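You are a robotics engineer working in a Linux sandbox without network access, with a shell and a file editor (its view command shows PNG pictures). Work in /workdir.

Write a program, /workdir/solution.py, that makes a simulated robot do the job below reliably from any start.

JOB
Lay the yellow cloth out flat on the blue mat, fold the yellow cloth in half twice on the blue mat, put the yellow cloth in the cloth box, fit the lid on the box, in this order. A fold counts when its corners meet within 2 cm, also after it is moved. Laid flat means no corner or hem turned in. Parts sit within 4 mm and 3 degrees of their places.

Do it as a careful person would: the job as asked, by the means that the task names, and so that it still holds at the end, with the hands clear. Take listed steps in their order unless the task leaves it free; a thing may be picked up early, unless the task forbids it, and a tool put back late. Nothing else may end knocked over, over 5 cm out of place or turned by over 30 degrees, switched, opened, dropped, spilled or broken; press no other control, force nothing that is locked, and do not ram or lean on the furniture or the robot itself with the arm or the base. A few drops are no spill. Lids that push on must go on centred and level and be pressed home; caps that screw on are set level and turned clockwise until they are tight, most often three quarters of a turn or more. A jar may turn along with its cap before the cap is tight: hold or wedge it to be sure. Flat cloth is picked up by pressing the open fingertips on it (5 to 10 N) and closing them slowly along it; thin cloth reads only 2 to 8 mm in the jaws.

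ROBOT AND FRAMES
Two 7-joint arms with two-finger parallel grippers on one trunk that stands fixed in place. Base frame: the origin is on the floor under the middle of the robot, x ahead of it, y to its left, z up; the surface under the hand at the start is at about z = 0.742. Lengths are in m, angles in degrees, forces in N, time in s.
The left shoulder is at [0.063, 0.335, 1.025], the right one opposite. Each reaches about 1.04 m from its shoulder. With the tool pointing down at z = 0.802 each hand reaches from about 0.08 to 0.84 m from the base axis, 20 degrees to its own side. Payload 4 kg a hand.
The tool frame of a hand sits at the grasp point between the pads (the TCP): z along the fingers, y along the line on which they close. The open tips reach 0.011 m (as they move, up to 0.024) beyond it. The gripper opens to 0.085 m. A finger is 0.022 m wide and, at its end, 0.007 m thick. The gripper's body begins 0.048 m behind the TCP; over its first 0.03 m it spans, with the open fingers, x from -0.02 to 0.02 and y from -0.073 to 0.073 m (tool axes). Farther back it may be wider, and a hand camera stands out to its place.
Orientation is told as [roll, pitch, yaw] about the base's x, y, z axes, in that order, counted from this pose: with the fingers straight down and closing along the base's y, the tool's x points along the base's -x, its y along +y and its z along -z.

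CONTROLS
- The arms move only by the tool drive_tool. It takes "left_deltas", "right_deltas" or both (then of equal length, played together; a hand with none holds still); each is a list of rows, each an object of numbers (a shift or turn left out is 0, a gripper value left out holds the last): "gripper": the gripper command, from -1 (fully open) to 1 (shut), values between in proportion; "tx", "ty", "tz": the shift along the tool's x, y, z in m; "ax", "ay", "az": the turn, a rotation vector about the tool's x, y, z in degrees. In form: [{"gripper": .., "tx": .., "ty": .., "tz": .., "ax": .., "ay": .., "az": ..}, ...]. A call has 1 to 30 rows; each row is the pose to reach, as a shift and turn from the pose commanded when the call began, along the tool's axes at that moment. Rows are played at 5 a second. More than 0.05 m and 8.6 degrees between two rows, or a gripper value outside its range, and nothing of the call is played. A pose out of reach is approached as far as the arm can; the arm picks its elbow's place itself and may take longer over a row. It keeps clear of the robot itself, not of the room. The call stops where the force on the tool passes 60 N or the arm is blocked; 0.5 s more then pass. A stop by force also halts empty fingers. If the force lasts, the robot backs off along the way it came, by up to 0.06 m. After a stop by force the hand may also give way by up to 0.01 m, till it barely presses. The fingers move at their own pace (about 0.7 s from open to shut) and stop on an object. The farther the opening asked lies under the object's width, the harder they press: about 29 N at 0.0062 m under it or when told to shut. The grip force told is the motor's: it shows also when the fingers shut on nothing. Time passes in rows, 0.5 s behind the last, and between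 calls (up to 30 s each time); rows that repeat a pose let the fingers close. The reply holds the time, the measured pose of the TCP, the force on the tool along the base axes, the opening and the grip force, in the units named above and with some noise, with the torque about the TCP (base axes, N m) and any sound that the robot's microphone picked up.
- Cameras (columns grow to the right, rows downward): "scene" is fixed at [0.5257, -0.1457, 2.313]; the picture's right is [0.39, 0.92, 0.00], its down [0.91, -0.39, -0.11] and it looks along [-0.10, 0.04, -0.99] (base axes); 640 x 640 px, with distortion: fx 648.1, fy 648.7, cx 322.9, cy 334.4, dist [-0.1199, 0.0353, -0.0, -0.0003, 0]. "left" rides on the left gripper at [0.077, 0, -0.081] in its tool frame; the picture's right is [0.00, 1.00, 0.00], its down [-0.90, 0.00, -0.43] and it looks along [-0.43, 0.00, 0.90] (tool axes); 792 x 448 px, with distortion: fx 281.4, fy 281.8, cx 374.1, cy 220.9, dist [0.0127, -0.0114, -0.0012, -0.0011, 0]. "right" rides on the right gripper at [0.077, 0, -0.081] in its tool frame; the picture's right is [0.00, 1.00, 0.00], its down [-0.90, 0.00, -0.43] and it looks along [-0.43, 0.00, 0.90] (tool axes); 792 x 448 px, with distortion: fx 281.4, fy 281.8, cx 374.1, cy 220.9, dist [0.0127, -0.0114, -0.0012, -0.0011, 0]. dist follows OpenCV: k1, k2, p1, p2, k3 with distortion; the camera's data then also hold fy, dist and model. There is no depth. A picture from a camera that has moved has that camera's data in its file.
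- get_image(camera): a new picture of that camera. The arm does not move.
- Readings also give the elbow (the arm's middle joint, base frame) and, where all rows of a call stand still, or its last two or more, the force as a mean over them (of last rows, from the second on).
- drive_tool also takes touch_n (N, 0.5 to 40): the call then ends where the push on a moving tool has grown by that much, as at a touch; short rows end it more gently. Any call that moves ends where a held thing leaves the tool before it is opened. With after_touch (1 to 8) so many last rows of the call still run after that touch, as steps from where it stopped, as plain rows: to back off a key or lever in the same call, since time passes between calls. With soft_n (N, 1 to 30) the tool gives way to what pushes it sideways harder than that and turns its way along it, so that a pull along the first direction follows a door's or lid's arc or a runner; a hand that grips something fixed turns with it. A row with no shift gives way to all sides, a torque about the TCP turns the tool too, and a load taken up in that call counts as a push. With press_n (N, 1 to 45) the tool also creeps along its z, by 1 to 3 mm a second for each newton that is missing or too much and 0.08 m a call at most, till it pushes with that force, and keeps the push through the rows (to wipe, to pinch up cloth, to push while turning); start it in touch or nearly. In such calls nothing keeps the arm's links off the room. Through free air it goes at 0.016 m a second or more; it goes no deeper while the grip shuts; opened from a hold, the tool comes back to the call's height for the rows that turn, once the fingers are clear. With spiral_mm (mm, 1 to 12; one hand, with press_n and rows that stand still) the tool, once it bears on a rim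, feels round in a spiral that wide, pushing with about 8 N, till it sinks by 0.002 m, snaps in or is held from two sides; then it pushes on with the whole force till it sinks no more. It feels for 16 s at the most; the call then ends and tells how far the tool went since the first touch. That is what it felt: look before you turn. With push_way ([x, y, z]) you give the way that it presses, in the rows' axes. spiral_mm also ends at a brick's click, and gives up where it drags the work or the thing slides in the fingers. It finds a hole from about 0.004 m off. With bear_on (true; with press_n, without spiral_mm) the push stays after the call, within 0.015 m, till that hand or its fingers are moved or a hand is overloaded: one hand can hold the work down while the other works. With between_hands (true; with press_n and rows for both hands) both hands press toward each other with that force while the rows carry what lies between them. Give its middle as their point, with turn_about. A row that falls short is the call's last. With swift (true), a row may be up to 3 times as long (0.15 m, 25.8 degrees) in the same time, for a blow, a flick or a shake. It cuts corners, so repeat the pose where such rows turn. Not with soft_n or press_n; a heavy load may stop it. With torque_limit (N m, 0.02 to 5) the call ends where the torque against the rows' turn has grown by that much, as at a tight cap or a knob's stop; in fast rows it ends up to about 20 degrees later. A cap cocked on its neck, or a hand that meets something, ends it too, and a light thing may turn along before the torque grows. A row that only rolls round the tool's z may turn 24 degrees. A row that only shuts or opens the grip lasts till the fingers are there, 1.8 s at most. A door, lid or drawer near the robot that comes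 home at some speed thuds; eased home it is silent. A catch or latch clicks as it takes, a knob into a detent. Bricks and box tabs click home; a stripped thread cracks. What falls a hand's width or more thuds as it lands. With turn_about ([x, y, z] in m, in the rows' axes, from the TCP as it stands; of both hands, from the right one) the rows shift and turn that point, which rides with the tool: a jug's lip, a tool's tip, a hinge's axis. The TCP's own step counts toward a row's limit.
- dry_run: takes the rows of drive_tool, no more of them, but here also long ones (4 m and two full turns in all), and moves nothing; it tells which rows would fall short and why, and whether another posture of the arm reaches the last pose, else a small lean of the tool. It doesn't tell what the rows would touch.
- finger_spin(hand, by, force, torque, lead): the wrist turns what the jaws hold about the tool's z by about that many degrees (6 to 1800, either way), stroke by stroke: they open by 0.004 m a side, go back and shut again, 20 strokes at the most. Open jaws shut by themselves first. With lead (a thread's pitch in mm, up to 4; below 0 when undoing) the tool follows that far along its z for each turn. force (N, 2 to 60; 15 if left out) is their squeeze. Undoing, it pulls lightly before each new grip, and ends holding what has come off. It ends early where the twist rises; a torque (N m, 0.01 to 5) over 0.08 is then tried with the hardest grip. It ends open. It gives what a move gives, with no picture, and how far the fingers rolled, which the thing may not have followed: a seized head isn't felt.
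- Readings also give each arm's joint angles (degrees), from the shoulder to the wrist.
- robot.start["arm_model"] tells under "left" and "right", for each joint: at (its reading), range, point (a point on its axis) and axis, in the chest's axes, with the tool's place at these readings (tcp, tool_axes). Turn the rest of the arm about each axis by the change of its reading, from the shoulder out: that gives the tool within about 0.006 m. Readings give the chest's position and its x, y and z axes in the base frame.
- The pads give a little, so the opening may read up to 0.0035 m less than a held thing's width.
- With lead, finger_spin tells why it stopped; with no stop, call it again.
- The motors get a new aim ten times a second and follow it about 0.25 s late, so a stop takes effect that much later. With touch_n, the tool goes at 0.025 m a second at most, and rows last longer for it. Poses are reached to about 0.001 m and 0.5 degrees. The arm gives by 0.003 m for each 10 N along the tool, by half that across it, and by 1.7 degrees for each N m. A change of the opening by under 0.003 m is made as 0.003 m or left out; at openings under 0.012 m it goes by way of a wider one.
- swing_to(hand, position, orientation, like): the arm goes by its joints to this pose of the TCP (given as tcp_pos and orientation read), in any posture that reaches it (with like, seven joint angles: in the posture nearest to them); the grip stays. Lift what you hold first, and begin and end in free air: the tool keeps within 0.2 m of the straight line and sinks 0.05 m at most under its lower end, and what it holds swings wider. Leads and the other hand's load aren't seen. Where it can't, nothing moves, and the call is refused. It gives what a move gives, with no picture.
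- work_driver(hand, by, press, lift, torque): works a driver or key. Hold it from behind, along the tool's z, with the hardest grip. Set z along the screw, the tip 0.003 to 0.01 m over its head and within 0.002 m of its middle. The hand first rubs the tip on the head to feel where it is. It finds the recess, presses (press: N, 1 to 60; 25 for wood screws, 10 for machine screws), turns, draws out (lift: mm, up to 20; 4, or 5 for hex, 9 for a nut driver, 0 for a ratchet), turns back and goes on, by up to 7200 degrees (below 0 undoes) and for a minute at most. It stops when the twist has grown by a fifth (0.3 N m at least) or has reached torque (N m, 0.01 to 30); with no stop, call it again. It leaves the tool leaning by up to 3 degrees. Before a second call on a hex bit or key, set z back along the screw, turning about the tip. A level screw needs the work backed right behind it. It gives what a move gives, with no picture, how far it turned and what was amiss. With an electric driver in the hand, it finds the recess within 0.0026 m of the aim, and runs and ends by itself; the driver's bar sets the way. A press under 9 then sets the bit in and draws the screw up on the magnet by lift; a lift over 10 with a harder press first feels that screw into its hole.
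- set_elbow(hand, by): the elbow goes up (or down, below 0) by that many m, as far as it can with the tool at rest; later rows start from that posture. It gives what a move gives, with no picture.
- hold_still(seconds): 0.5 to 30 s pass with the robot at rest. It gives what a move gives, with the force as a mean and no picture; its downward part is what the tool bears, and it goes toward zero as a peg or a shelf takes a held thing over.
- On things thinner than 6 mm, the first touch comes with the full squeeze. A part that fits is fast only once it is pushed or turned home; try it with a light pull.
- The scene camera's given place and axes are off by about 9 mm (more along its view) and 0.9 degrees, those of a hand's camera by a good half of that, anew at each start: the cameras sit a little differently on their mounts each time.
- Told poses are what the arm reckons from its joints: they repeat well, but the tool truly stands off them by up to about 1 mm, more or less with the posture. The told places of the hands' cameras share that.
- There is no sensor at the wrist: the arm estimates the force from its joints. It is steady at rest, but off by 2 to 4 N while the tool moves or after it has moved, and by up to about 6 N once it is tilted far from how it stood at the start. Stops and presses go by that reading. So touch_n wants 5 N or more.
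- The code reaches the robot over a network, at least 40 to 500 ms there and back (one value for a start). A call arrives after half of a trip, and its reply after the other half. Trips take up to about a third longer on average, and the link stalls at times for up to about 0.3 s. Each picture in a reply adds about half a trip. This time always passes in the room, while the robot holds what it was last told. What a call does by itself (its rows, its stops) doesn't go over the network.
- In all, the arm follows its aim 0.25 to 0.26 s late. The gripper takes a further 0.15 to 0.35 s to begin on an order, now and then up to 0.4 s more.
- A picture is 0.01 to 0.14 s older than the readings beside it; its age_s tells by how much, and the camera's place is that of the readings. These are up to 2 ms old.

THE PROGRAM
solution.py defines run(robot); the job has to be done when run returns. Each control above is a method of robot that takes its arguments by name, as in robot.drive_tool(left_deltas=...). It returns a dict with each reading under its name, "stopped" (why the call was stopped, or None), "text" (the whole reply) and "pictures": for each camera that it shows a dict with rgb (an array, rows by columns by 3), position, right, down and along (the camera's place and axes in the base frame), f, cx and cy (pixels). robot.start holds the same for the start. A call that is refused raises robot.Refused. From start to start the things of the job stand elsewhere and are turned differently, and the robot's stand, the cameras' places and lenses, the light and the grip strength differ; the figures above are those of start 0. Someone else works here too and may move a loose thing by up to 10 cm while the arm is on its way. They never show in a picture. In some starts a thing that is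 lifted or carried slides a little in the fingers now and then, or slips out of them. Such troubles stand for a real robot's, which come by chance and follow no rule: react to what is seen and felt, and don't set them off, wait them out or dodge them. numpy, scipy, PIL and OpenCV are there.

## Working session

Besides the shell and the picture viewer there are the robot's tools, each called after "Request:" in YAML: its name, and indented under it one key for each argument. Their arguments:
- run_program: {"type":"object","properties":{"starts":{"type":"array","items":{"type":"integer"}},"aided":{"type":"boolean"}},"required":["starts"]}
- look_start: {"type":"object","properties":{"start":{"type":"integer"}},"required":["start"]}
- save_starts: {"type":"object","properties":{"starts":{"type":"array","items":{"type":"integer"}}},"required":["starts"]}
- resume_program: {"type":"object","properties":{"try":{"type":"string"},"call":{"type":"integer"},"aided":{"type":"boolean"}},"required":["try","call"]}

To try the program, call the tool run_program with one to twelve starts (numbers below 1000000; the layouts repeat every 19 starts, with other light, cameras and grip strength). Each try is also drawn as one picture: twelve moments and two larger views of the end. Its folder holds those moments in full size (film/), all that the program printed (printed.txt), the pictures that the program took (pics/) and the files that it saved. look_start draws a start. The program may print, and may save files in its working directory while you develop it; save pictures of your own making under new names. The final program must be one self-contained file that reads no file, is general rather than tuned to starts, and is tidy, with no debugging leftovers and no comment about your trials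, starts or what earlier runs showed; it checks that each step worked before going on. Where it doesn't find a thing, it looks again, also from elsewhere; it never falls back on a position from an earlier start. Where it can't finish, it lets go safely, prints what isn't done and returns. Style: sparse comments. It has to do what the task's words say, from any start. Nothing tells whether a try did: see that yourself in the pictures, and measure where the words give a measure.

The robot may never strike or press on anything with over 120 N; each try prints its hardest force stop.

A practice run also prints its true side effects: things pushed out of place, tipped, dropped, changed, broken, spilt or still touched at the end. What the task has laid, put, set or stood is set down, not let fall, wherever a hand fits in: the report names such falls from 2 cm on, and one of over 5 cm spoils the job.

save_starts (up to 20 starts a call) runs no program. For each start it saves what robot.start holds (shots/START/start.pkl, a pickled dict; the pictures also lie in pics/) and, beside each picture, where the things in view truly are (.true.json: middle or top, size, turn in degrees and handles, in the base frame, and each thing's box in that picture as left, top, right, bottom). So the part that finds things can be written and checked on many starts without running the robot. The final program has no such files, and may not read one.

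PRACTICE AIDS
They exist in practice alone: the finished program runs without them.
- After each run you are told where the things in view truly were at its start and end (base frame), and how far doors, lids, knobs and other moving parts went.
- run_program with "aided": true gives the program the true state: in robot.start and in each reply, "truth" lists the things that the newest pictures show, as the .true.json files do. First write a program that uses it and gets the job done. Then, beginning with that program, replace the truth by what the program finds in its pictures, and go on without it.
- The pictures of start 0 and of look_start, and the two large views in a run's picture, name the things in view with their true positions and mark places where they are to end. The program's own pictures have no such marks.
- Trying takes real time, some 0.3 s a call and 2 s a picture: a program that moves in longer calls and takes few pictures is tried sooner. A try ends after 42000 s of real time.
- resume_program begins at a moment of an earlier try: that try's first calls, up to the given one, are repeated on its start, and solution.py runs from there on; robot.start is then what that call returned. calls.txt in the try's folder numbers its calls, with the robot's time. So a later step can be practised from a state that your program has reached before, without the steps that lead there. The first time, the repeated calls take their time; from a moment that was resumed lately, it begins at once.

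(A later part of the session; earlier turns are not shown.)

View /tmp/a.png

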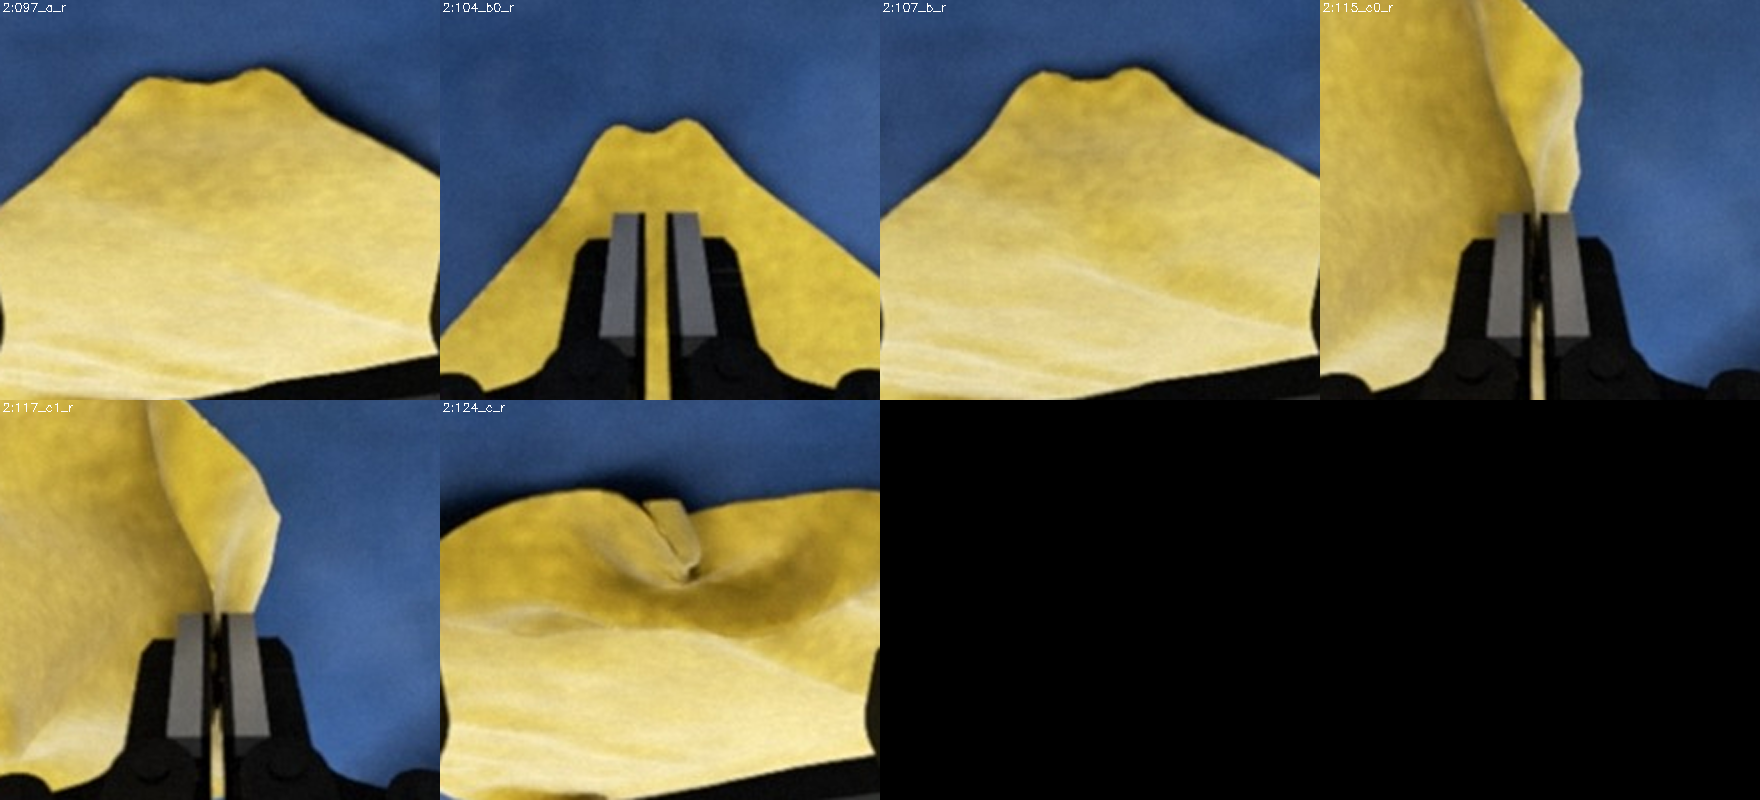

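```bash
cd /workdir && wc -l src/*.py && cat src/a_base.py
```

```text
  513 src/a_base.py
   90 src/b_shape.py
  109 src/c_job.py
  180 src/d_cloth.py
   83 src/dbg.py
  152 src/e_spread.py
  130 src/f_fold.py
  153 src/g_lid.py
   49 src/z_run.py
 1459 total
"""Lay the cloth flat, fold it twice, put it in its box and fit the lid.

Places are in the mat's frame: origin at its middle, x away from the robot, y to the left,
z the height over the mat. A hand's place is that of its closed fingertips.
"""
import re
from collections import namedtuple
from contextlib import suppress
from itertools import permutations, product

import cv2
import numpy as np
from scipy.optimize import least_squares
from scipy.spatial.transform import Rotation

HANDS = ("left", "right")
SIDE = {"left": 1, "right": -1}
OTHER = {"left": "right", "right": "left"}

TABLE_Z = 0.742
MAT = (0.487, 1.02)
TABLE_EDGE = -MAT[0] / 2
CLOTH = 0.355
BOX, BOX_HEIGHT = 0.25, 0.045
LID, LID_HEIGHT, LID_PLUG = 0.254, 0.010, 0.006
SIGN_X, SIGN_TOP = 0.195, 0.38

TIP = 0.025
WRIST = 0.335
UPPER_ARM, FOREARM = 0.421, 0.314
OPEN = 0.085
DOWN = np.diag([-1.0, 1.0, -1.0])


class Trouble(Exception):
    """A step did not work; it may be tried again."""


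class Slipped(Trouble):
    """Something has left the fingers."""


def heading(degrees):
    return np.array([np.cos(np.radians(degrees)), np.sin(np.radians(degrees))])


def bearing(v):
    return np.degrees(np.arctan2(v[1], v[0]))


def norm(v):
    return np.linalg.norm(v, axis=-1)


def unit(v):
    return v / np.maximum(norm(v), 1e-9)[..., None]


def across(v):
    return np.stack([-v[..., 1], v[..., 0]], -1)


def wrap(angle, period):
    return (angle + period / 2) % period - period / 2


def turn_z(degrees):
    return Rotation.from_euler("z", degrees, degrees=True).as_matrix()


def at_height(xy, z):
    xy = np.asarray(xy, float)
    return np.concatenate([xy, np.broadcast_to(np.asarray(z, float)[..., None], xy.shape[:-1] + (1,))], -1)


class Frame:
    """The mat's frame within the base frame; it lies far ahead until the mat is found."""

    def __init__(self):
        self.origin, self.axes = np.array([1.0, 0.0, TABLE_Z]), np.eye(3)

    def shift(self, centre, yaw):
        self.origin, self.axes = self.to_base(at_height(centre, 0)), self.axes @ turn_z(yaw)

    def to_base(self, points):
        return self.origin + np.asarray(points) @ self.axes.T

    def from_base(self, points):
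        return (np.asarray(points) - self.origin) @ self.axes


# ---------------------------------------------------------------- moving

def spot(xy=None, z=None, yaw=None, grip=None, tilt=None):
    """A waypoint; what is left out stays. tilt: degrees that the wrist leans toward x and y."""
    nan = np.nan
    return np.array([*((nan, nan) if xy is None else xy[:2]), nan if z is None else z, nan if yaw is None else yaw,
                     *((nan, nan) if tilt is None else tilt), nan if grip is None else grip], float)


def finger_shortfall(width):
    """How much less far the tips reach at this opening than when shut."""
    return np.interp(width, [0, 0.02, 0.03, 0.04, 0.06, OPEN], [0, 0.0002, 0.0007, 0.0016, 0.005, 0.013])


class Arms:
    def __init__(self, robot, frame):
        self.robot, self.frame, self.reply = robot, frame, robot.start
        chest = np.array(robot.start["chest position"])
        self.shoulder = {h: chest + robot.start["arm_model"][h]["point"][1] for h in HANDS}
        self.aim, self.at = {}, {}
        self.adopt()

    def measured(self, hand):
        turn = Rotation.from_euler("xyz", self.reply[hand + "_orientation"], degrees=True).as_matrix()
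        return np.array(self.reply[hand + "_tcp_pos"], float), turn @ DOWN

    def tip(self, hand):
        position, axes = self.measured(hand)
        return self.frame.from_base(position + TIP * axes[:, 2])

    def width(self, hand):
        return self.reply[hand + "_grip_width"]

    def squeeze(self, hand):
        return self.reply[hand + "_grasp_force"]

    def force(self, hand):
        return np.array(self.reply[hand + "_force"]) @ self.frame.axes

    def adopt(self, hands=HANDS):
        """Take the measured poses as the commanded ones."""
        for h in hands:
            self.aim[h] = self.measured(h)
            turn = self.frame.axes.T @ self.aim[h][1] @ DOWN
            lean = np.degrees(np.arccos(np.clip(turn[2, 2], -1, 1))) * unit(turn[:2, 2])
            yaw = bearing((self.leaning(lean).T @ turn)[:, 0])
            near, grip = (self.at[h][3], self.at[h][6]) if h in self.at else (0.0, self.width(h))
            self.at[h] = spot(self.tip(h), self.tip(h)[2], near + wrap(yaw - near, 360), grip, lean)

    @staticmethod
    def leaning(tilt):
        return Rotation.from_rotvec([-tilt[1], tilt[0], 0], degrees=True).as_matrix()

    def reaches(self, hand, tip, axes):
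        """Whether the arm takes this pose, clear of the sign behind the mat."""
        foot, up = self.frame.from_base(tip), -axes[:, 2] @ self.frame.axes
        if foot[2] < SIGN_TOP and foot[0] + up[0] * max(0.08, 0.3 - foot[2]) > SIGN_X - 0.063:
            return False
        arm = tip - WRIST * axes[:, 2] - self.shoulder[hand]
        length = norm(arm)
        if length > 0.72:
            return False
        at_wrist = np.arccos(np.clip((length ** 2 + FOREARM ** 2 - UPPER_ARM ** 2) / (2 * length * FOREARM), -1, 1))
        return np.degrees(np.arccos(arm @ axes[:, 2] / length) - at_wrist) < 102

    def has_room(self, hand, tip, axes):
        """Whether the wrist is far enough from the shoulder for the elbow."""
        arm = tip - WRIST * axes[:, 2] - self.shoulder[hand]
        return norm(arm) > 0.265 and norm(arm - [0, 0, UPPER_ARM]) > 0.36

    def takes(self, hand, xy, yaw, tilt):
        """Whether the hand can stand on the mat like this."""
        pose = self.frame.to_base(at_height(xy, 0.01)), self.frame.axes @ self.leaning(tilt) @ turn_z(yaw) @ DOWN
        return self.reaches(hand, *pose) and self.has_room(hand, *pose)

    def solve(self, hand, s):
        """The TCP's pose for a waypoint, with as much more lean as the arm needs."""
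        tip = self.frame.to_base(s[:3])

        def axes(lean):
            return self.frame.axes @ self.leaning(s[4:6] + lean) @ turn_z(s[3]) @ DOWN

        if self.has_room(hand, tip, axes(0)):
            fits, way = self.reaches, unit(self.frame.from_base(self.shoulder[hand])[:2] - s[:2])
        else:
            fits, way = self.has_room, heading(0)
        low, high = 0.0, 0.0 if fits(hand, tip, axes(0)) else 70.0
        while high - low > 0.1:
            middle = (low + high) / 2
            low, high = (low, middle) if fits(hand, tip, axes(middle * way)) else (middle, high)
        return tip - TIP * axes(high * way)[:, 2], axes(high * way)

    def level_tilt(self, hand, xy, yaw, most=16):
        """The least lean that reaches xy and keeps both fingertips on the mat, or None."""
        tilts = (lean * heading(yaw) for lean in sorted(range(-most, most + 1, 2), key=abs))
        return next((tilt for tilt in tilts if self.takes(hand, xy, yaw, 0.95 * tilt)), None)

    def clearance(self, spots):
        """Roughly, the room left between the two hands and forearms."""
        hands, wrists, forearms = [], [], []
        for h in HANDS:
            position, axes = self.solve(h, spots[h])
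            hands.append(position + np.linspace([-0.02, 0, -0.08], [0.06, 0, -0.08], 4) @ axes.T)
            wrists.append(position[None] - (WRIST - TIP) * axes[:, 2])
            forearms.append(np.linspace(wrists[-1][0], self.shoulder[h], 30)[:18])
        return min(norm(a[:, None, :2] - b[:, :2]).min() for a, b in (hands, (wrists[0], forearms[1]), (wrists[1], forearms[0]))) - 0.095

    def move(self, paths, step=0.045, **options):
        """Lead hands through their waypoints together. Returns whether a touch ended the move."""
        paths = {h: [p] if isinstance(p, np.ndarray) else list(p) for h, p in paths.items()}
        track = {h: [self.at[h]] for h in paths}
        for k in range(max(len(p) for p in paths.values())):
            ends = {h: p[min(k, len(p) - 1)] for h, p in paths.items()}
            ends = {h: np.where(np.isnan(e), track[h][-1], e) for h, e in ends.items()}
            count = max(self.row_count(h, track[h][-1], ends[h], step) for h in paths)
            for h in paths:
                track[h] += list(np.linspace(track[h][-1], ends[h], count + 1)[1:])
        total = len(next(iter(track.values())))
        for first in range(1, total, 30):
            stopped = self.play({h: t[first:first + 30] for h, t in track.items()}, options)
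            if stopped and "touch_n" in options and "as was asked" in stopped:
                return True
            if stopped and "left the tool" in stopped and any(h + " hand" in stopped and self.at[h][6] > 0.04 for h in paths):
                return self.move({h: t[first + int(re.search(r"row (\d+)", stopped)[1]) - 1:] for h, t in track.items()}, step, **options)
            if stopped:
                raise (Slipped if "left the tool" in stopped else Trouble)(stopped)
        return False

    def row_count(self, hand, a, b, step):
        count = max(1, int(np.ceil(max(norm(b[:3] - a[:3]) / step, norm(b[3:6] - a[3:6]) / 7.5) - 1e-6)))
        while count < 200:
            poses = [self.solve(hand, s) for s in np.linspace(a, b, count + 1)]
            if all(norm(q[0] - p[0]) < 0.047 and np.trace(p[1].T @ q[1]) > 1 + 2 * np.cos(np.radians(7.8))
                   for p, q in zip(poses, poses[1:])):
                break
            count += 1 + count // 8
        return count

    def play(self, track, options):
        """Drive the rows of one call. Returns why it stopped, or None."""
        rows, ends = {}, {}
        for h, spots in track.items():
            position, axes = self.aim[h]
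            rows[h + "_deltas"] = []
            for s in spots:
                ends[h] = self.solve(h, s)
                delta = [*(axes.T @ (ends[h][0] - position)),
                         *Rotation.from_matrix(axes.T @ ends[h][1]).as_rotvec(degrees=True),
                         np.clip(1 - 2 * s[6] / OPEN, -1, 1)]
                rows[h + "_deltas"].append(dict(zip(("tx", "ty", "tz", "ax", "ay", "az", "gripper"), map(float, delta))))
        try:
            self.reply = self.robot.drive_tool(**rows, **options)
        except self.robot.Refused as refusal:
            return str(refusal)
        stopped = self.reply["stopped"]
        for h, spots in track.items():
            self.aim[h], self.at[h] = ends[h], spots[-1].copy()
        dbg_move(self, track, options)  #DBG
        short = [h for h in track if norm(self.measured(h)[0] - ends[h][0]) > 0.015]
        if stopped or short:
            self.adopt(track)
            return stopped or f"the {short[0]} hand fell short"
        for h in track:
            if self.at[h][2] > 0.04 and norm(self.force(h)) < 5 and norm(self.measured(h)[0] - ends[h][0]) > 0.0015:
                self.aim[h] = (self.measured(h)[0], ends[h][1])
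        return None

    def wait(self, seconds):
        self.reply = self.robot.hold_still(seconds=seconds)

    def feel_round(self, hand):
        """Press lightly and feel in a spiral for the place where the held thing sinks in."""
        self.reply = self.robot.drive_tool(**{hand + "_deltas": [{"tz": 0.0}] * 3}, press_n=9, spiral_mm=5)
        self.adopt([hand])
        dbg("spiral", self.reply["text"][:300])  #DBG

    def swing_home(self, hand):
        """Bring the arm into a posture with its elbow out and room to turn the wrist."""
        side = SIDE[hand]
        position = self.shoulder[hand] + [0.32, -0.02 * side, 0.04]
        self.reply = self.robot.swing_to(hand=hand, position=[float(v) for v in position],
                                         orientation=[0, 0, 30 * side], like=[-38, 14, -50, 98, 11, 73, 130])
        self.at[hand][3] = 30 * side
        self.adopt([hand])

    def awkward(self, hand):
        _, lift, twist, *_ = self.reply[hand + "_joint angles"]
        return lift < 5 or not -85 < twist < -20


# ---------------------------------------------------------------- seeing

def yellowness(rgb):
    return (np.minimum(rgb[..., 0], rgb[..., 1]) - rgb[..., 2]) / (rgb.sum(-1) + 45)


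def blueness(rgb):
    return np.minimum(rgb[..., 2] - rgb[..., 0], 2.5 * (rgb[..., 2] - rgb[..., 1])) / (rgb.sum(-1) + 45)


def greenness(rgb):
    return (rgb[..., 1] - np.maximum(rgb[..., 0], rgb[..., 2])) / (rgb.sum(-1) + 45)


def paleness(rgb):
    return rgb.min(-1) / (rgb.max(-1) + 40)


class View:
    """A picture with its camera. mount: the camera's error (shift, turn), in its own axes."""

    def __init__(self, picture, frame, mount, hand=None):
        self.rgb = np.asarray(picture["rgb"], np.float32)
        self.frame, self.mount, self.hand = frame, mount, hand
        self.told = np.array(picture["position"]), np.array([picture[k] for k in ("right", "down", "along")])
        self.focal = np.array([picture["f"], picture.get("fy", picture["f"])])
        self.centre = np.array([picture["cx"], picture["cy"]])
        self.dist = np.array(picture.get("dist", np.zeros(5)), float)
        self.clear = np.ones(self.rgb.shape[:2], np.float32)
        if hand:
            self.mask_fingers()

    def mask_fingers(self):
        rgb = cv2.blur(self.rgb, (3, 3))
        dark = (rgb.max(-1) < 125) & (blueness(rgb) < 0.1) & (yellowness(rgb) < 0.12) & (greenness(rgb) < 0.1)
        dark[:int(self.centre[1] + 0.1 * self.focal[1])] = False
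        self.clear[cv2.dilate(cv2.morphologyEx(dark.astype(np.uint8), cv2.MORPH_OPEN, np.ones((7, 7))), np.ones((7, 7))) > 0] = 0

    def pose(self):
        position, axes = self.told
        return (self.frame.from_base(position + self.mount[:3] @ axes),
                Rotation.from_rotvec(self.mount[3:]).as_matrix() @ axes @ self.frame.axes)

    def project(self, points):
        position, axes = self.pose()
        c = (np.asarray(points) - position) @ axes.T
        depth = np.maximum(c[..., 2], 1e-3)
        x, y = c[..., 0] / depth, c[..., 1] / depth
        k1, k2, p1, p2, k3 = self.dist
        r2 = x * x + y * y
        gain = 1 + r2 * (k1 + r2 * (k2 + r2 * k3))
        pixels = np.stack([x * gain + 2 * p1 * x * y + p2 * (r2 + 2 * x * x),
                           y * gain + p1 * (r2 + 2 * y * y) + 2 * p2 * x * y], -1) * self.focal + self.centre
        return np.where((r2 < 2.8)[..., None], pixels, -99.0)

    def sample(self, points):
        """Colours at a 2D array of places, and whether each is in plain sight."""
        pixels = self.project(points).astype(np.float32)
        return (cv2.remap(self.rgb, pixels, None, cv2.INTER_LINEAR, borderMode=cv2.BORDER_REPLICATE),
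                cv2.remap(self.clear, pixels, None, cv2.INTER_LINEAR) > 0.99)

    def sight(self, points):
        """Lines of sight to places, in the camera's axes."""
        position, axes = self.pose()
        return (points - position) @ axes.T

    def land(self, sights, z):
        position, axes = self.pose()
        rays = sights @ axes
        return position[:2] + rays[..., :2] * ((z - position[2]) / rays[..., 2])[..., None]


class Grid:
    """Square cells on a level plane; rows run along x, columns along y."""

    def __init__(self, low, high, cell):
        self.low, self.cell = np.array(low, float), cell
        self.xy = np.stack(np.meshgrid(*[np.arange(a, b, cell) for a, b in zip(low, high)], indexing="ij"), -1)

    def place(self, row_column):
        return self.low + np.asarray(row_column) * self.cell

    def share(self, views, test, z=0.0):
        """For each cell, the share of the views that see it in which it passes the test; NaN if unseen."""
        hits, seen = 0.0, 0.0
        for view in views:
            rgb, clear = view.sample(at_height(self.xy, z))
            hits, seen = hits + (test(rgb) & clear), seen + clear
        return np.where(seen > 0, hits / np.maximum(seen, 1), np.nan)


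class Slab:
    """A level rectangle with upright sides from foot to top."""

    def __init__(self, centre, yaw, size, foot, top):
        self.centre, self.yaw, self.size = np.array(centre, float), float(yaw), np.ones(2) * size
        self.foot, self.top = foot, top

    def sides(self):
        for k in range(4):
            yield heading(self.yaw + 90 * k), self.size[k % 2] / 2, self.size[1 - k % 2] / 2

    def corners(self):
        return np.array([self.centre + out * reach + across(out) * half for out, reach, half in self.sides()])

    def distance(self, xy):
        """How far places lie outside the rim; below zero inside."""
        return np.max([(xy - self.centre) @ out - reach for out, reach, _ in self.sides()], 0)


def best_rectangle(grid, share, size, yaws, allowed=True):
    """Centre, yaw and score of the rectangle that best covers the share and ends where it ends."""
    signed = np.nan_to_num(2 * share - 1).astype(np.float32)
    radius = int((np.hypot(*size) / 2 + 0.04) / grid.cell)
    offsets = np.stack(np.mgrid[-radius:radius + 1, -radius:radius + 1], -1) * grid.cell
    best = (None, 0.0, -1.0)
    for yaw in yaws:
        beyond = np.maximum(abs(offsets @ heading(yaw)) - size[0] / 2, abs(offsets @ heading(yaw + 90)) - size[1] / 2)
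        inside, ring = (beyond < 0) & (beyond > -0.03), (beyond > 0) & (beyond < 0.03)
        kernel = (inside / inside.sum() - ring / ring.sum()) / 4 + (beyond < 0) / (beyond < 0).sum() / 2
        score = np.where(allowed, cv2.filter2D(signed, -1, kernel.astype(np.float32), borderType=cv2.BORDER_CONSTANT), -1)
        peak = np.unravel_index(np.argmax(score), score.shape)
        if score[peak] > best[2]:
            best = (grid.place(peak), yaw, float(score[peak]))
    return best


def outline_marks(views, slab, tone, step, span):
    """Where each view shows the slab's outline: (view, side, height, lines of sight)."""
    marks = []
    offsets = np.linspace(-span - 0.004, span + 0.004, int((span + 0.004) / 0.00025) + 1)
    for view in views:
        eye = view.pose()[0]
        for k, (out, reach, half) in enumerate(slab.sides()):
            z = slab.foot if (eye[:2] - slab.centre) @ out > reach else slab.top
            line = slab.centre + out * reach + np.linspace(0.02 - half, half - 0.02, 24)[:, None] * across(out)
            rgb, clear = view.sample(at_height(line[:, None] + offsets[:, None] * out, z))
            level = tone(rgb)
            drop = level[:, :-16] - level[:, 16:]
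            found = []
            for i, j in enumerate(drop.argmax(1)):
                if drop[i, j] > step and clear[i, j:j + 17].all():
                    slope = np.maximum(-np.diff(level[i, j:j + 17]), 0) ** 2
                    found.append(line[i] + out * (slope @ (offsets[j:j + 16] + 0.00025) / slope.sum()))
            if len(found) >= 4:
                marks.append((view, k, z, view.sight(at_height(found, z))))
    return marks


def outline_gaps(marks, slab):
    sides = list(slab.sides())
    return np.concatenate([(view.land(sights, z) - slab.centre) @ sides[k][0] - sides[k][1] for view, k, z, sights in marks])


def fit_slabs(jobs, mounts=()):
    """Fit slabs to their outlines, and with them the given camera mounts.

    jobs: (slab, views, tone, step). Returns for each the share of its marks that lie on the outline."""
    slabs = [job[0] for job in jobs]
    sizes = [s.size.copy() for s in slabs]
    quality = [0.0] * len(jobs)
    for span in (0.02, 0.008, 0.004):
        marks = [outline_marks(views, slab, tone, step, span) for slab, views, tone, step in jobs]
        if any(len({m[1] for m in found}) < 3 for found in marks):
            return [0.0] * len(jobs)

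        def residuals(v):
            priors = []
            for i, slab in enumerate(slabs):
                slab.centre, slab.yaw, slab.size = v[4 * i:4 * i + 2] / 1000, v[4 * i + 2], sizes[i] + v[4 * i + 3] / 1000
                priors.append(v[4 * i + 3])
            for i, mount in enumerate(mounts):
                mount[:] = v[4 * len(slabs) + 6 * i:][:6] / 1000
                priors += list(mount / ([0.005] * 3 + [0.01] * 3))
            return np.concatenate([outline_gaps(m, s) / 0.001 for m, s in zip(marks, slabs)] + [priors])

        start = np.concatenate([[*s.centre * 1000, s.yaw, 0] for s in slabs] + [m * 1000 for m in mounts])
        residuals(least_squares(residuals, start, loss="soft_l1" if span > 0.01 else "cauchy", max_nfev=40).x)
        quality = [float(np.mean(abs(outline_gaps(m, s)) < 0.002)) * min(1.0, sum(len(x[3]) for x in m) / 50)
                   for m, s in zip(marks, slabs)]
    return quality


def whiteness(rgb):
    return rgb.min(-1) / 255


def is_pale(rgb):
    return paleness(rgb) > 0.55


def is_green(rgb):
    return greenness(rgb) > 0.1


def disc(radius, hole=0):
    """A kernel that averages over a disc or a ring; its radii are in cells."""
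    distance = norm(np.stack(np.mgrid[-radius:radius + 1, -radius:radius + 1], -1))
    kernel = np.float32((distance < radius) & (distance >= hole))
    return kernel / kernel.sum()


def locate_mat(views):
    grid = Grid((-1.0, -0.9), (0.15, 0.9), 0.008)
    centre, yaw, score = best_rectangle(grid, grid.share(views, lambda c: blueness(c) > 0.1), MAT, range(-20, 21))
    return Slab(centre, yaw, MAT, 0, 0) if score > 0.1 else None


def locate_lid(views):
    grid = Grid((-0.36, -0.66), (0.36, 0.7), 0.005)
    green = np.nan_to_num(grid.share(views, is_green, 0.025)) > 0.45
    centre, yaw, score = best_rectangle(grid, grid.share(views, is_pale, LID_HEIGHT), (LID, LID), range(-45, 45, 3),
                                        cv2.dilate(green.astype(np.uint8), np.ones((7, 7))) > 0)
    return Slab(centre, yaw, LID, LID_HEIGHT, LID_HEIGHT) if score > 0.5 else None


def locate_knob(view):
    grid = Grid((-0.3, -0.56), (0.2, 0.56), 0.003)
    green, pale = (np.nan_to_num(grid.share([view], test, 0.03)).astype(np.float32) for test in (is_green, is_pale))
    score = cv2.filter2D(green, -1, disc(8)) * (cv2.filter2D(pale, -1, disc(25, 16)) > 0.8)
    return grid.place(np.unravel_index(np.argmax(score), score.shape)) if score.max() > 0.25 else None


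def locate_box(views, lid):
    grid = Grid((-0.36, -0.66), (0.36, 0.66), 0.005)
    allowed = (abs(grid.xy[..., 0]) < 0.2) & (abs(grid.xy[..., 1]) < 0.5) & (norm(grid.xy - lid.centre) > 0.18)
    share = grid.share(views, lambda c: is_pale(c) | (yellowness(c) > 0.12), BOX_HEIGHT * 0.7)
    pale = np.nan_to_num(grid.share(views, is_pale, BOX_HEIGHT * 0.7))
    allowed &= cv2.blur(pale, (48, 48)) > 0.3
    centre, yaw, score = best_rectangle(grid, share, (BOX, BOX), range(-45, 45, 3), allowed)
    return Slab(centre, yaw, BOX, 0.002, BOX_HEIGHT) if score > 0.45 else None
```

```bash
cd /workdir && cat src/b_shape.py src/c_job.py
```

```text
def is_yellow(rgb):
    return yellowness(rgb) > 0.08


class Corner:
    """A tip of the outline: its place, the way into the cloth, and how square it is."""

    def __init__(self, xy, inward, score):
        self.xy, self.inward, self.score = xy, inward, score


class Shape:
    """The cloth's outline on the mat."""

    def __init__(self, views, z=0.002):
        self.views = views
        self.grid = Grid((TABLE_EDGE - 0.004, -0.56), (0.28, 0.52), 0.002)
        share = self.grid.share(views, is_yellow, z)
        mask = cv2.morphologyEx((np.nan_to_num(share) > 0.99).astype(np.uint8), cv2.MORPH_CLOSE, np.ones((3, 3)))
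        contours = cv2.findContours(mask, cv2.RETR_EXTERNAL, cv2.CHAIN_APPROX_NONE)[0]
        contour = max(contours, key=cv2.contourArea, default=None)
        if contour is None or cv2.contourArea(contour) * self.grid.cell ** 2 < 0.002:
            raise Trouble("the cloth is not in sight")
        self.mask = cv2.drawContours(np.zeros_like(mask), [contour], 0, 1, -1).astype(np.float32)
        self.outline = self.grid.place(contour[:, 0, ::-1])
        self.cover = self.mask.sum() * self.grid.cell ** 2 / CLOTH ** 2
        self.centre = self.grid.xy[self.mask > 0].mean(0)
        self.loose = np.maximum(self.mask, np.nan_to_num(share, nan=1) > 0).astype(np.float32)

    def sample(self, layer, points):
        cells = ((points - self.grid.low) / self.grid.cell)[..., ::-1].astype(np.float32)
        return cv2.remap(layer, cells.reshape(len(cells), -1, 2), None, cv2.INTER_LINEAR).reshape(cells.shape[:-1])

    def corners(self, radius=0.06):
        """The tips of the outline, the squarest first."""
        angles = np.arange(0, 360, 4)
        fan = heading(angles).T[:, None] * np.linspace(0.012, radius, 8)[:, None]
        cover, loose = (self.sample(m, self.outline[:, None, None] + fan).mean(-1) for m in (self.mask, self.loose))
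        off = abs(wrap(angles[:, None] - angles, 360))
        wedge, flanks = off < 45, (off > 45) & (off < 90)
        score = cover @ (wedge / wedge.sum(0)) - loose @ ((off > 45) / flanks.sum(0))
        best = score.max(1) * (self.outline[:, 0] > TABLE_EDGE + 0.007)
        found = []
        for i in np.argsort(-best):
            if best[i] > 0.2 and all(norm(self.outline[i] - c.xy) > 0.05 for c in found):
                found.append(Corner(self.outline[i], unit(cover[i] @ heading(angles).T), float(best[i])))
        return found

    def hem_near(self, xy):
        """The point of the outline nearest to xy."""
        point = self.outline[np.argmin(norm(self.outline - xy))]
        around = heading(np.arange(0, 360, 10)).T
        return Corner(point, unit(self.sample(self.mask, point + 0.02 * around[None])[0] @ around), 0.0)

    def square_corner(self, corner):
        """Where the two hems beside a square corner meet; None if they are not about there."""
        hems = np.array([heading(bearing(corner.inward) + turn) for turn in (-45, 45)])
        xy = corner.xy
        for span in (0.035, 0.012):
            local = (self.outline - xy) @ hems.T
            beside = [local[(abs(local[:, k]) < span) & (abs(local[:, 1 - k] - span - 0.02) < 0.02), k] for k in (0, 1)]
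            if min(map(len, beside)) < 8:
                return None
            xy = xy + np.array([np.median(b) - self.grid.cell / 2 for b in beside]) @ hems
        return Corner(xy, corner.inward, corner.score)

    def rectangle(self):
        """The rectangle that the outline follows best, its yaw within 45 degrees of zero."""
        yaw = wrap(cv2.minAreaRect(np.float32(self.outline * 1000))[2], 90)
        axes = np.array([heading(yaw), heading(yaw + 90)])
        low, high = np.percentile(self.outline @ axes.T, [6, 94], axis=0)
        return Slab((low + high) / 2 @ axes, yaw, high - low + self.grid.cell, 0, 0)

    def misfit(self, slab):
        """How far the outline and the rim of the slab are apart at worst."""
        corners = slab.corners()
        gaps = norm(np.linspace(corners, np.roll(corners, 1, 0), 100).reshape(-1, 1, 2) - self.outline)
        return max(gaps.min(0).max(), gaps.min(1).max())

    def folded(self, times):
        """The rectangle, if the outline is that of the cloth lying flat and folded so many times; else None."""
        slab = self.rectangle()
        off = slab.size - CLOTH / np.array([(1, 1), (2, 1), (2, 2)][times])
        neat = off.min() > -0.01 and off.max() < 0.011 and self.misfit(slab) < 0.014
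        return slab if neat and self.cover * 2 ** times > 0.955 and not self.overhangs() else None

    def overhangs(self):
        return self.outline[:, 0].min() < TABLE_EDGE + 0.002


# ---------------------------------------------------------------- the job

LID_PARK = np.array([-0.08, 0.43])
KNOB_HEIGHT, KNOB_GRIP = 0.038, 0.017
FROM_HEM, PINCH = 0.016, 0.041
FAR_HEM = 0.135
SQUARE = 0.68
STEPS = ("laying the cloth flat", "the first fold", "the second fold", "putting the cloth in the box", "fitting the lid")

# A pinch at a corner. inset: from the corner to the fingers. carry: the yaw at which the cloth leads to the other hand.
Hold = namedtuple("Hold", "yaw tilt inset carry cost")


class Job:
    def __init__(self, robot):
        self.robot, self.frame = robot, Frame()
        self.arms = Arms(robot, self.frame)
        self.mounts = {camera: np.zeros(6) for camera in ("scene",) + HANDS}
        self.lid = self.box = None
        self.held = {}
        self.done = 0

    def look(self, camera):
        picture = self.robot.get_image(camera=camera)["pictures"][camera]
        return View(picture, self.frame, self.mounts[camera], camera if camera in HANDS else None)

    def bearing_from_shoulder(self, hand, xy):
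        return bearing(xy - self.frame.from_base(self.arms.shoulder[hand])[:2])

    def easy_yaw(self, hand, xy, spare=25):
        """A yaw near zero that the wrist takes over xy."""
        side = SIDE[hand]
        return side * max(0.0, side * self.bearing_from_shoulder(hand, xy) + spare)

    def move(self, step=0.045, **paths):
        self.arms.move(paths, step)

    def rise(self, hand, z=0.11):
        return spot(z=max(z, self.arms.at[hand][2]))

    def travel(self, goals, z=0.09):
        """Take hands through free air to new places, one after the other where they would come close."""
        arms = self.arms
        start = {h: np.where(np.arange(7) == 2, max(z, at[2]), at) for h, at in arms.at.items()}
        end = {h: np.where(np.isnan(goals[h]), start[h], goals[h]) if h in goals else start[h] for h in HANDS}
        plans = [[start, end]] + [[start, {**start, h: end[h]}, end] for h in HANDS]
        plan = max(plans, key=lambda stages: min(0.03, *(arms.clearance({h: a[h] + u * (b[h] - a[h]) for h in HANDS})
                                                         for a, b in zip(stages, stages[1:]) for u in np.linspace(0.1, 0.9, 9))))
        self.move(**{h: [stage[h] for stage in plan] for h in goals})

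    def viewpoint(self, hand, xy, z=0.3):
        return spot(xy, z, self.easy_yaw(hand, np.array(xy), 10), OPEN, (0, 0))

    def park(self, hand):
        self.travel({hand: self.viewpoint(hand, (-0.1, 0.43 * SIDE[hand]))})

    # ------------------------------------------------------------ getting ready

    def get_ready(self):
        arms = self.arms
        with suppress(Trouble):
            self.move(**{h: spot(self.frame.from_base(arms.shoulder[h] + [0.32, -0.02 * SIDE[h], 0]), 0.31, grip=OPEN) for h in HANDS})
        for hand in HANDS:
            arms.swing_home(hand)
        views = [self.look(h) for h in HANDS]
        self.find_mat(views)
        self.find_box_and_lid()
        views += self.calibrate()
        self.refine_mat(views)

    def find_mat(self, views):
        mat = locate_mat(views) or locate_mat(views + [self.look("scene")])
        if mat is None:
            raise Trouble("the mat is not in sight")
        self.frame.shift(mat.centre, mat.yaw)
        self.refine_mat(views)

    def refine_mat(self, views):
        mat = Slab((0, 0), 0, MAT, 0, 0)
        if fit_slabs([(mat, views, blueness, 0.08)])[0] > 0.4:
            self.frame.shift(mat.centre, mat.yaw)
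            for slab in filter(None, (self.lid, self.box)):
                slab.centre, slab.yaw = (slab.centre - mat.centre) @ turn_z(mat.yaw)[:2, :2], slab.yaw - mat.yaw
        self.arms.adopt()
        dbg("mat", self.frame.origin, bearing(self.frame.axes[:, 0]), _T.get("blue mat"))  #DBG

    def find_box_and_lid(self):
        self.move(**{h: spot((-0.06, 0.3 * SIDE[h]), 0.33, self.easy_yaw(h, np.array([-0.06, 0.3 * SIDE[h]])), OPEN, (0, 0)) for h in HANDS})
        views = [self.look(h) for h in HANDS]
        self.lid = locate_lid(views)
        self.box = self.lid and locate_box(views, self.lid)
        if not self.box:
            raise Trouble("the box or its lid is not in sight")

    def calibrate(self):
        """Measure how the hand cameras sit, on the lid and on the box."""
        slabs = {"left": self.lid, "right": self.box}
        views = {h: [] for h in HANDS}
        for turn, z, aside in ((175, 0.27, 0), (100, 0.22, 0), (25, 0.27, 0.1), (25, 0.27, -0.1)):
            self.move(**{h: spot(s.centre + [0, aside], z, self.easy_yaw(h, s.centre, turn)) for h, s in slabs.items()})
            for h in HANDS:
                views[h].append(self.look(h))
        for h, slab in slabs.items():
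            quality = fit_slabs([(slab, views[h], whiteness, 0.15)], [self.mounts[h]])
            dbg("calib", h, quality, self.mounts[h], slab.centre, slab.yaw, slab.size)  #DBG
        dbg_truth(self.frame, "box lid"); dbg_truth(self.frame, "cloth box"); dbg_state(self)  #DBG
        return views["left"] + views["right"]
```

```bash
cd /workdir && cat src/d_cloth.py
```

```text
    # ------------------------------------------------------------ handling cloth

    @property
    def middle(self):
        """The y at which the cloth is laid: halfway between box and lid."""
        return (self.box.corners()[:, 1].max() + LID_PARK[1] - LID / 2) / 2

    def survey(self):
        for x, apart in ((-0.09, 0.15), (-0.05, 0.34)):
            places = {h: self.viewpoint(h, (x, self.middle + apart * SIDE[h]), 0.33) for h in HANDS}
            self.travel(places)
            for hand in filter(self.arms.awkward, HANDS):
                with suppress(self.robot.Refused):
                    dbg("SWING", hand)  #DBG
                    self.arms.swing_home(hand)
                    self.travel({hand: places[hand]})
            with suppress(Trouble):
                shape = Shape([self.look(h) for h in HANDS]); dbg_shape(self, shape, "survey"); return shape  #DBG
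                return Shape([self.look(h) for h in HANDS])
        raise Trouble("the cloth is not in sight")

    def survey_with(self, hand):
        views = []
        for y in (0.22, 0.04):
            self.travel({hand: self.viewpoint(hand, (-0.11, self.middle + SIDE[hand] * y), 0.33)})
            views.append(self.look(hand))
        shape = Shape(views[::-1]); dbg_shape(self, shape, "survey1"); return shape  #DBG
        return Shape(views)

    def plan_hold(self, hand, corner, partner=None):
        """The handiest pinch that closes along one of the corner's hems; None if there is none.

        partner: where the other hand holds the cloth."""
        side, inward = SIDE[hand], bearing(corner.inward)
        toward = self.bearing_from_shoulder(hand, corner.xy + 0.04 * corner.inward)
        swing = wrap(-90 * side - (inward if partner is None else bearing(partner - corner.xy)), 360)
        options = []
        for quarter, skew in product(range(4), range(-40, 41, 10)):
            turn = (side * (inward + 45 + 90 * quarter + skew - toward) + 3) % 360 - 3
            yaw, along = toward + side * turn, 45 if quarter % 2 else -45
            inset = 0.048 * heading(inward + along) + 0.026 * heading(inward - along) if corner.score > 0.6 else 0.03 * corner.inward
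            xy = corner.xy + inset
            tilt = self.arms.level_tilt(hand, xy, yaw, 28) if turn < 280 and self.box.distance(xy) > 0.035 else None
            if tilt is None:
                continue
            camera = np.array([[0.1, 0.025, -0.11], [0.1, -0.025, -0.11]]) @ (self.arms.leaning(tilt) @ turn_z(yaw) @ DOWN).T
            carry = side * (yaw + swing) if partner is not None else 50 + wrap(side * (yaw + swing) - 50, 360)
            twist = abs(carry - np.clip(carry, 0, 100))
            if xy[0] + camera[:, 0].max() < SIGN_X and twist < 100:
                cost = 2 * abs(skew) + norm(tilt) + twist + 0.6 * abs(carry - (90 if partner is not None else 45))
                options.append(Hold(yaw, tilt, inset, side * carry, cost))
        return min(options, key=lambda hold: hold.cost, default=None)

    @staticmethod
    def over(corner, hold, z=0.09, grip=OPEN):
        return spot(corner.xy + hold.inset, z, hold.yaw, grip, hold.tilt)

    def touch(self, hands):
        self.move(0.02, **{h: spot(z=min(0.014, self.arms.at[h][2])) for h in hands})
        for hand in hands:
            if not self.arms.move({hand: spot(z=-0.018)}, 0.004, touch_n=6):
                raise Trouble("the fingers did not meet the mat")

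    def slide_fingers(self, hands, width, press, still=0):
        """Open or shut the fingers slowly while their tips press on the cloth. still: the way to a finger that stays in place."""
        paths = {}
        for h in hands:
            at = self.arms.at[h]
            first = at[6]
            widths = np.arange(first, 0.0149, -0.005) if width < first else [first, *np.arange(0.015, width + 0.001, 0.005)]
            paths[h] = [spot(at[:2] + still * (first - w) / 2, grip=w,
                             z=at[2] - press + finger_shortfall(first) - finger_shortfall(w) + 0.0003 * (k % 2))
                        for k, w in enumerate(widths)] + [spot(grip=width)]
        self.move(**paths)

    def pinch_here(self, hands, press, still=0, thickest=0.006):
        """Press the open fingertips on the cloth, shut them and lift a little. Returns the hands that got nothing."""
        arms = self.arms
        self.touch(hands)
        self.held.update({h: arms.at[h][3] for h in hands})
        with suppress(Slipped):
            self.slide_fingers(hands, 0, press, still)
        lift = [spot(z=0.015, grip=0), spot()]
        paths = {h: lift for h in hands}
        anew = {h: [spot(z=arms.at[h][2] + 0.001), spot(grip=0.014), spot(), spot(grip=0), spot(), *lift] for h in hands}
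        for _ in range(3):
            with suppress(Slipped):
                self.move(0.01, **paths)
            dbg("GRIP", _, *[f"{h[0]}:{arms.width(h) * 1000:.1f}/{arms.squeeze(h):.0f}" for h in paths])  #DBG
            paths = {h: anew[h] for h in hands if arms.width(h) > 0.0007 and (arms.squeeze(h) < 8 or arms.width(h) > thickest)}
            if not paths:
                break
        empty = [h for h in hands if arms.width(h) < 0.0007]
        if empty: dbg("MISS", empty)  #DBG
        for h in empty:
            del self.held[h]
        return empty

    def corner_under(self, hand, corner):
        """The corner as it is seen from close by."""
        near = Shape([self.look(hand)])
        seen = (corner.score > SQUARE and near.square_corner(corner)
                or min(near.corners(0.04) + [near.hem_near(corner.xy)], key=lambda c: norm(c.xy - corner.xy) - 0.02 * (c.score > 0)))
        dbg_map("close", self, near.views, [seen.xy, corner.xy], [near.outline]); dbg("close", hand, corner.xy, seen.xy, round(seen.score, 2))  #DBG
        if norm(seen.xy - corner.xy) > 0.025 or seen.inward @ corner.inward < 0.5:
            raise Trouble("the cloth is no longer where it was seen")
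        return Corner(seen.xy, corner.inward, corner.score)

    def pinch(self, corners, holds):
        """Pinch up the top layer at these corners."""
        for attempt in range(3):
            self.travel({h: self.over(c, holds[h]) for h, c in corners.items()})
            corners = {h: self.corner_under(h, c) for h, c in corners.items()}
            self.move(0.03, **{h: self.over(c, holds[h], 0.05, PINCH + 0.004 * attempt) for h, c in corners.items()})
            empty = self.pinch_here(corners, 0.0025 + 0.0007 * attempt)
            self.held.update({h: holds[h].carry for h in corners if h not in empty})
            if not empty:
                return
            corners = {h: Corner(corners[h].xy, corners[h].inward, 0.5) for h in empty}
        raise Trouble("the cloth could not be pinched")

    def check_holds(self):
        for hand in self.held:
            if self.arms.width(hand) < 0.0004:
                raise Trouble(f"the {hand} hand has lost the cloth")

    def release(self, width, still=0):
        """Set the pinched cloth down and draw the pleat out with the opening fingers."""
        hands = list(self.held)
        self.touch(hands)
        self.slide_fingers(hands, width, 0.0018, still)
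        self.held = {}
        self.move(0.02, **{h: spot(z=0.06) for h in hands})

    def unhand(self, hands):
        self.held = {h: yaw for h, yaw in self.held.items() if h not in hands}
        self.move(0.025, **{h: [spot(grip=max(0.055, self.arms.at[h][6])), spot(), self.rise(h, 0.08)] for h in hands})

    def holding(self, hand, x, aside, z, lean=0):
        """A waypoint on the hand's own side at which the held cloth leads toward the other hand."""
        side, xy = SIDE[hand], np.array([x, self.middle + SIDE[hand] * aside])
        return spot(xy, z, side * np.clip(side * self.held[hand], side * self.easy_yaw(hand, xy, 0), 100), None, (0, side * lean))

    def pair(self, x, z, gap):
        return {h: self.holding(h, x, gap / 2, z, np.clip(300 * (0.27 - gap), 0, 25)) for h in HANDS}

    def move_pair(self, waypoints, step=0.03, **options):
        self.arms.move({h: [w[h] for w in waypoints] for h in HANDS}, step, **options)
        self.check_holds()

    def gap(self):
        return norm(self.arms.tip("left") - self.arms.tip("right"))

    def trail(self, hand):
        """Hang the cloth from one hand and draw it out along the mat."""
        path = ((-0.08, max(0.3, self.arms.at[hand][2])), (-0.19, 0.43), (-0.17, 0.415), (-0.1, 0.37), (0.045, 0.255),
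                (0.145, 0.15), (0.2, 0.07), (0.22, 0.025), (0.22, 0.015))
        self.move(0.03, **{hand: [self.rise(hand)] + [self.holding(hand, -0.04, *point) for point in path]})
        self.check_holds()

    def let_go(self):
        """Bring whatever cloth the hands still hold down on the mat, and open them."""
        arms = self.arms
        for most in (2, 1, 1):
            with suppress(Trouble):
                held = [h for h in self.held if 0.0003 < arms.width(h) < 0.02][:most]
                self.held = {h: self.held[h] for h in held}
                for h in set(HANDS) - set(held):
                    self.open_hand(h, 0.055)
                    self.move(**{h: self.rise(h, 0.07)})
                high = any(arms.at[h][2] > 0.06 for h in held)
                if high and len(held) == 1:
                    self.park(OTHER[held[0]])
                    self.trail(held[0])
                elif high:
                    shift = [-0.05, self.middle] - np.mean([arms.at[h][:2] for h in held], 0)
                    self.move(0.025, **{h: [spot(arms.at[h][:2] + shift), spot(z=0.04)] for h in held})
                break
        self.unhand(HANDS)
```

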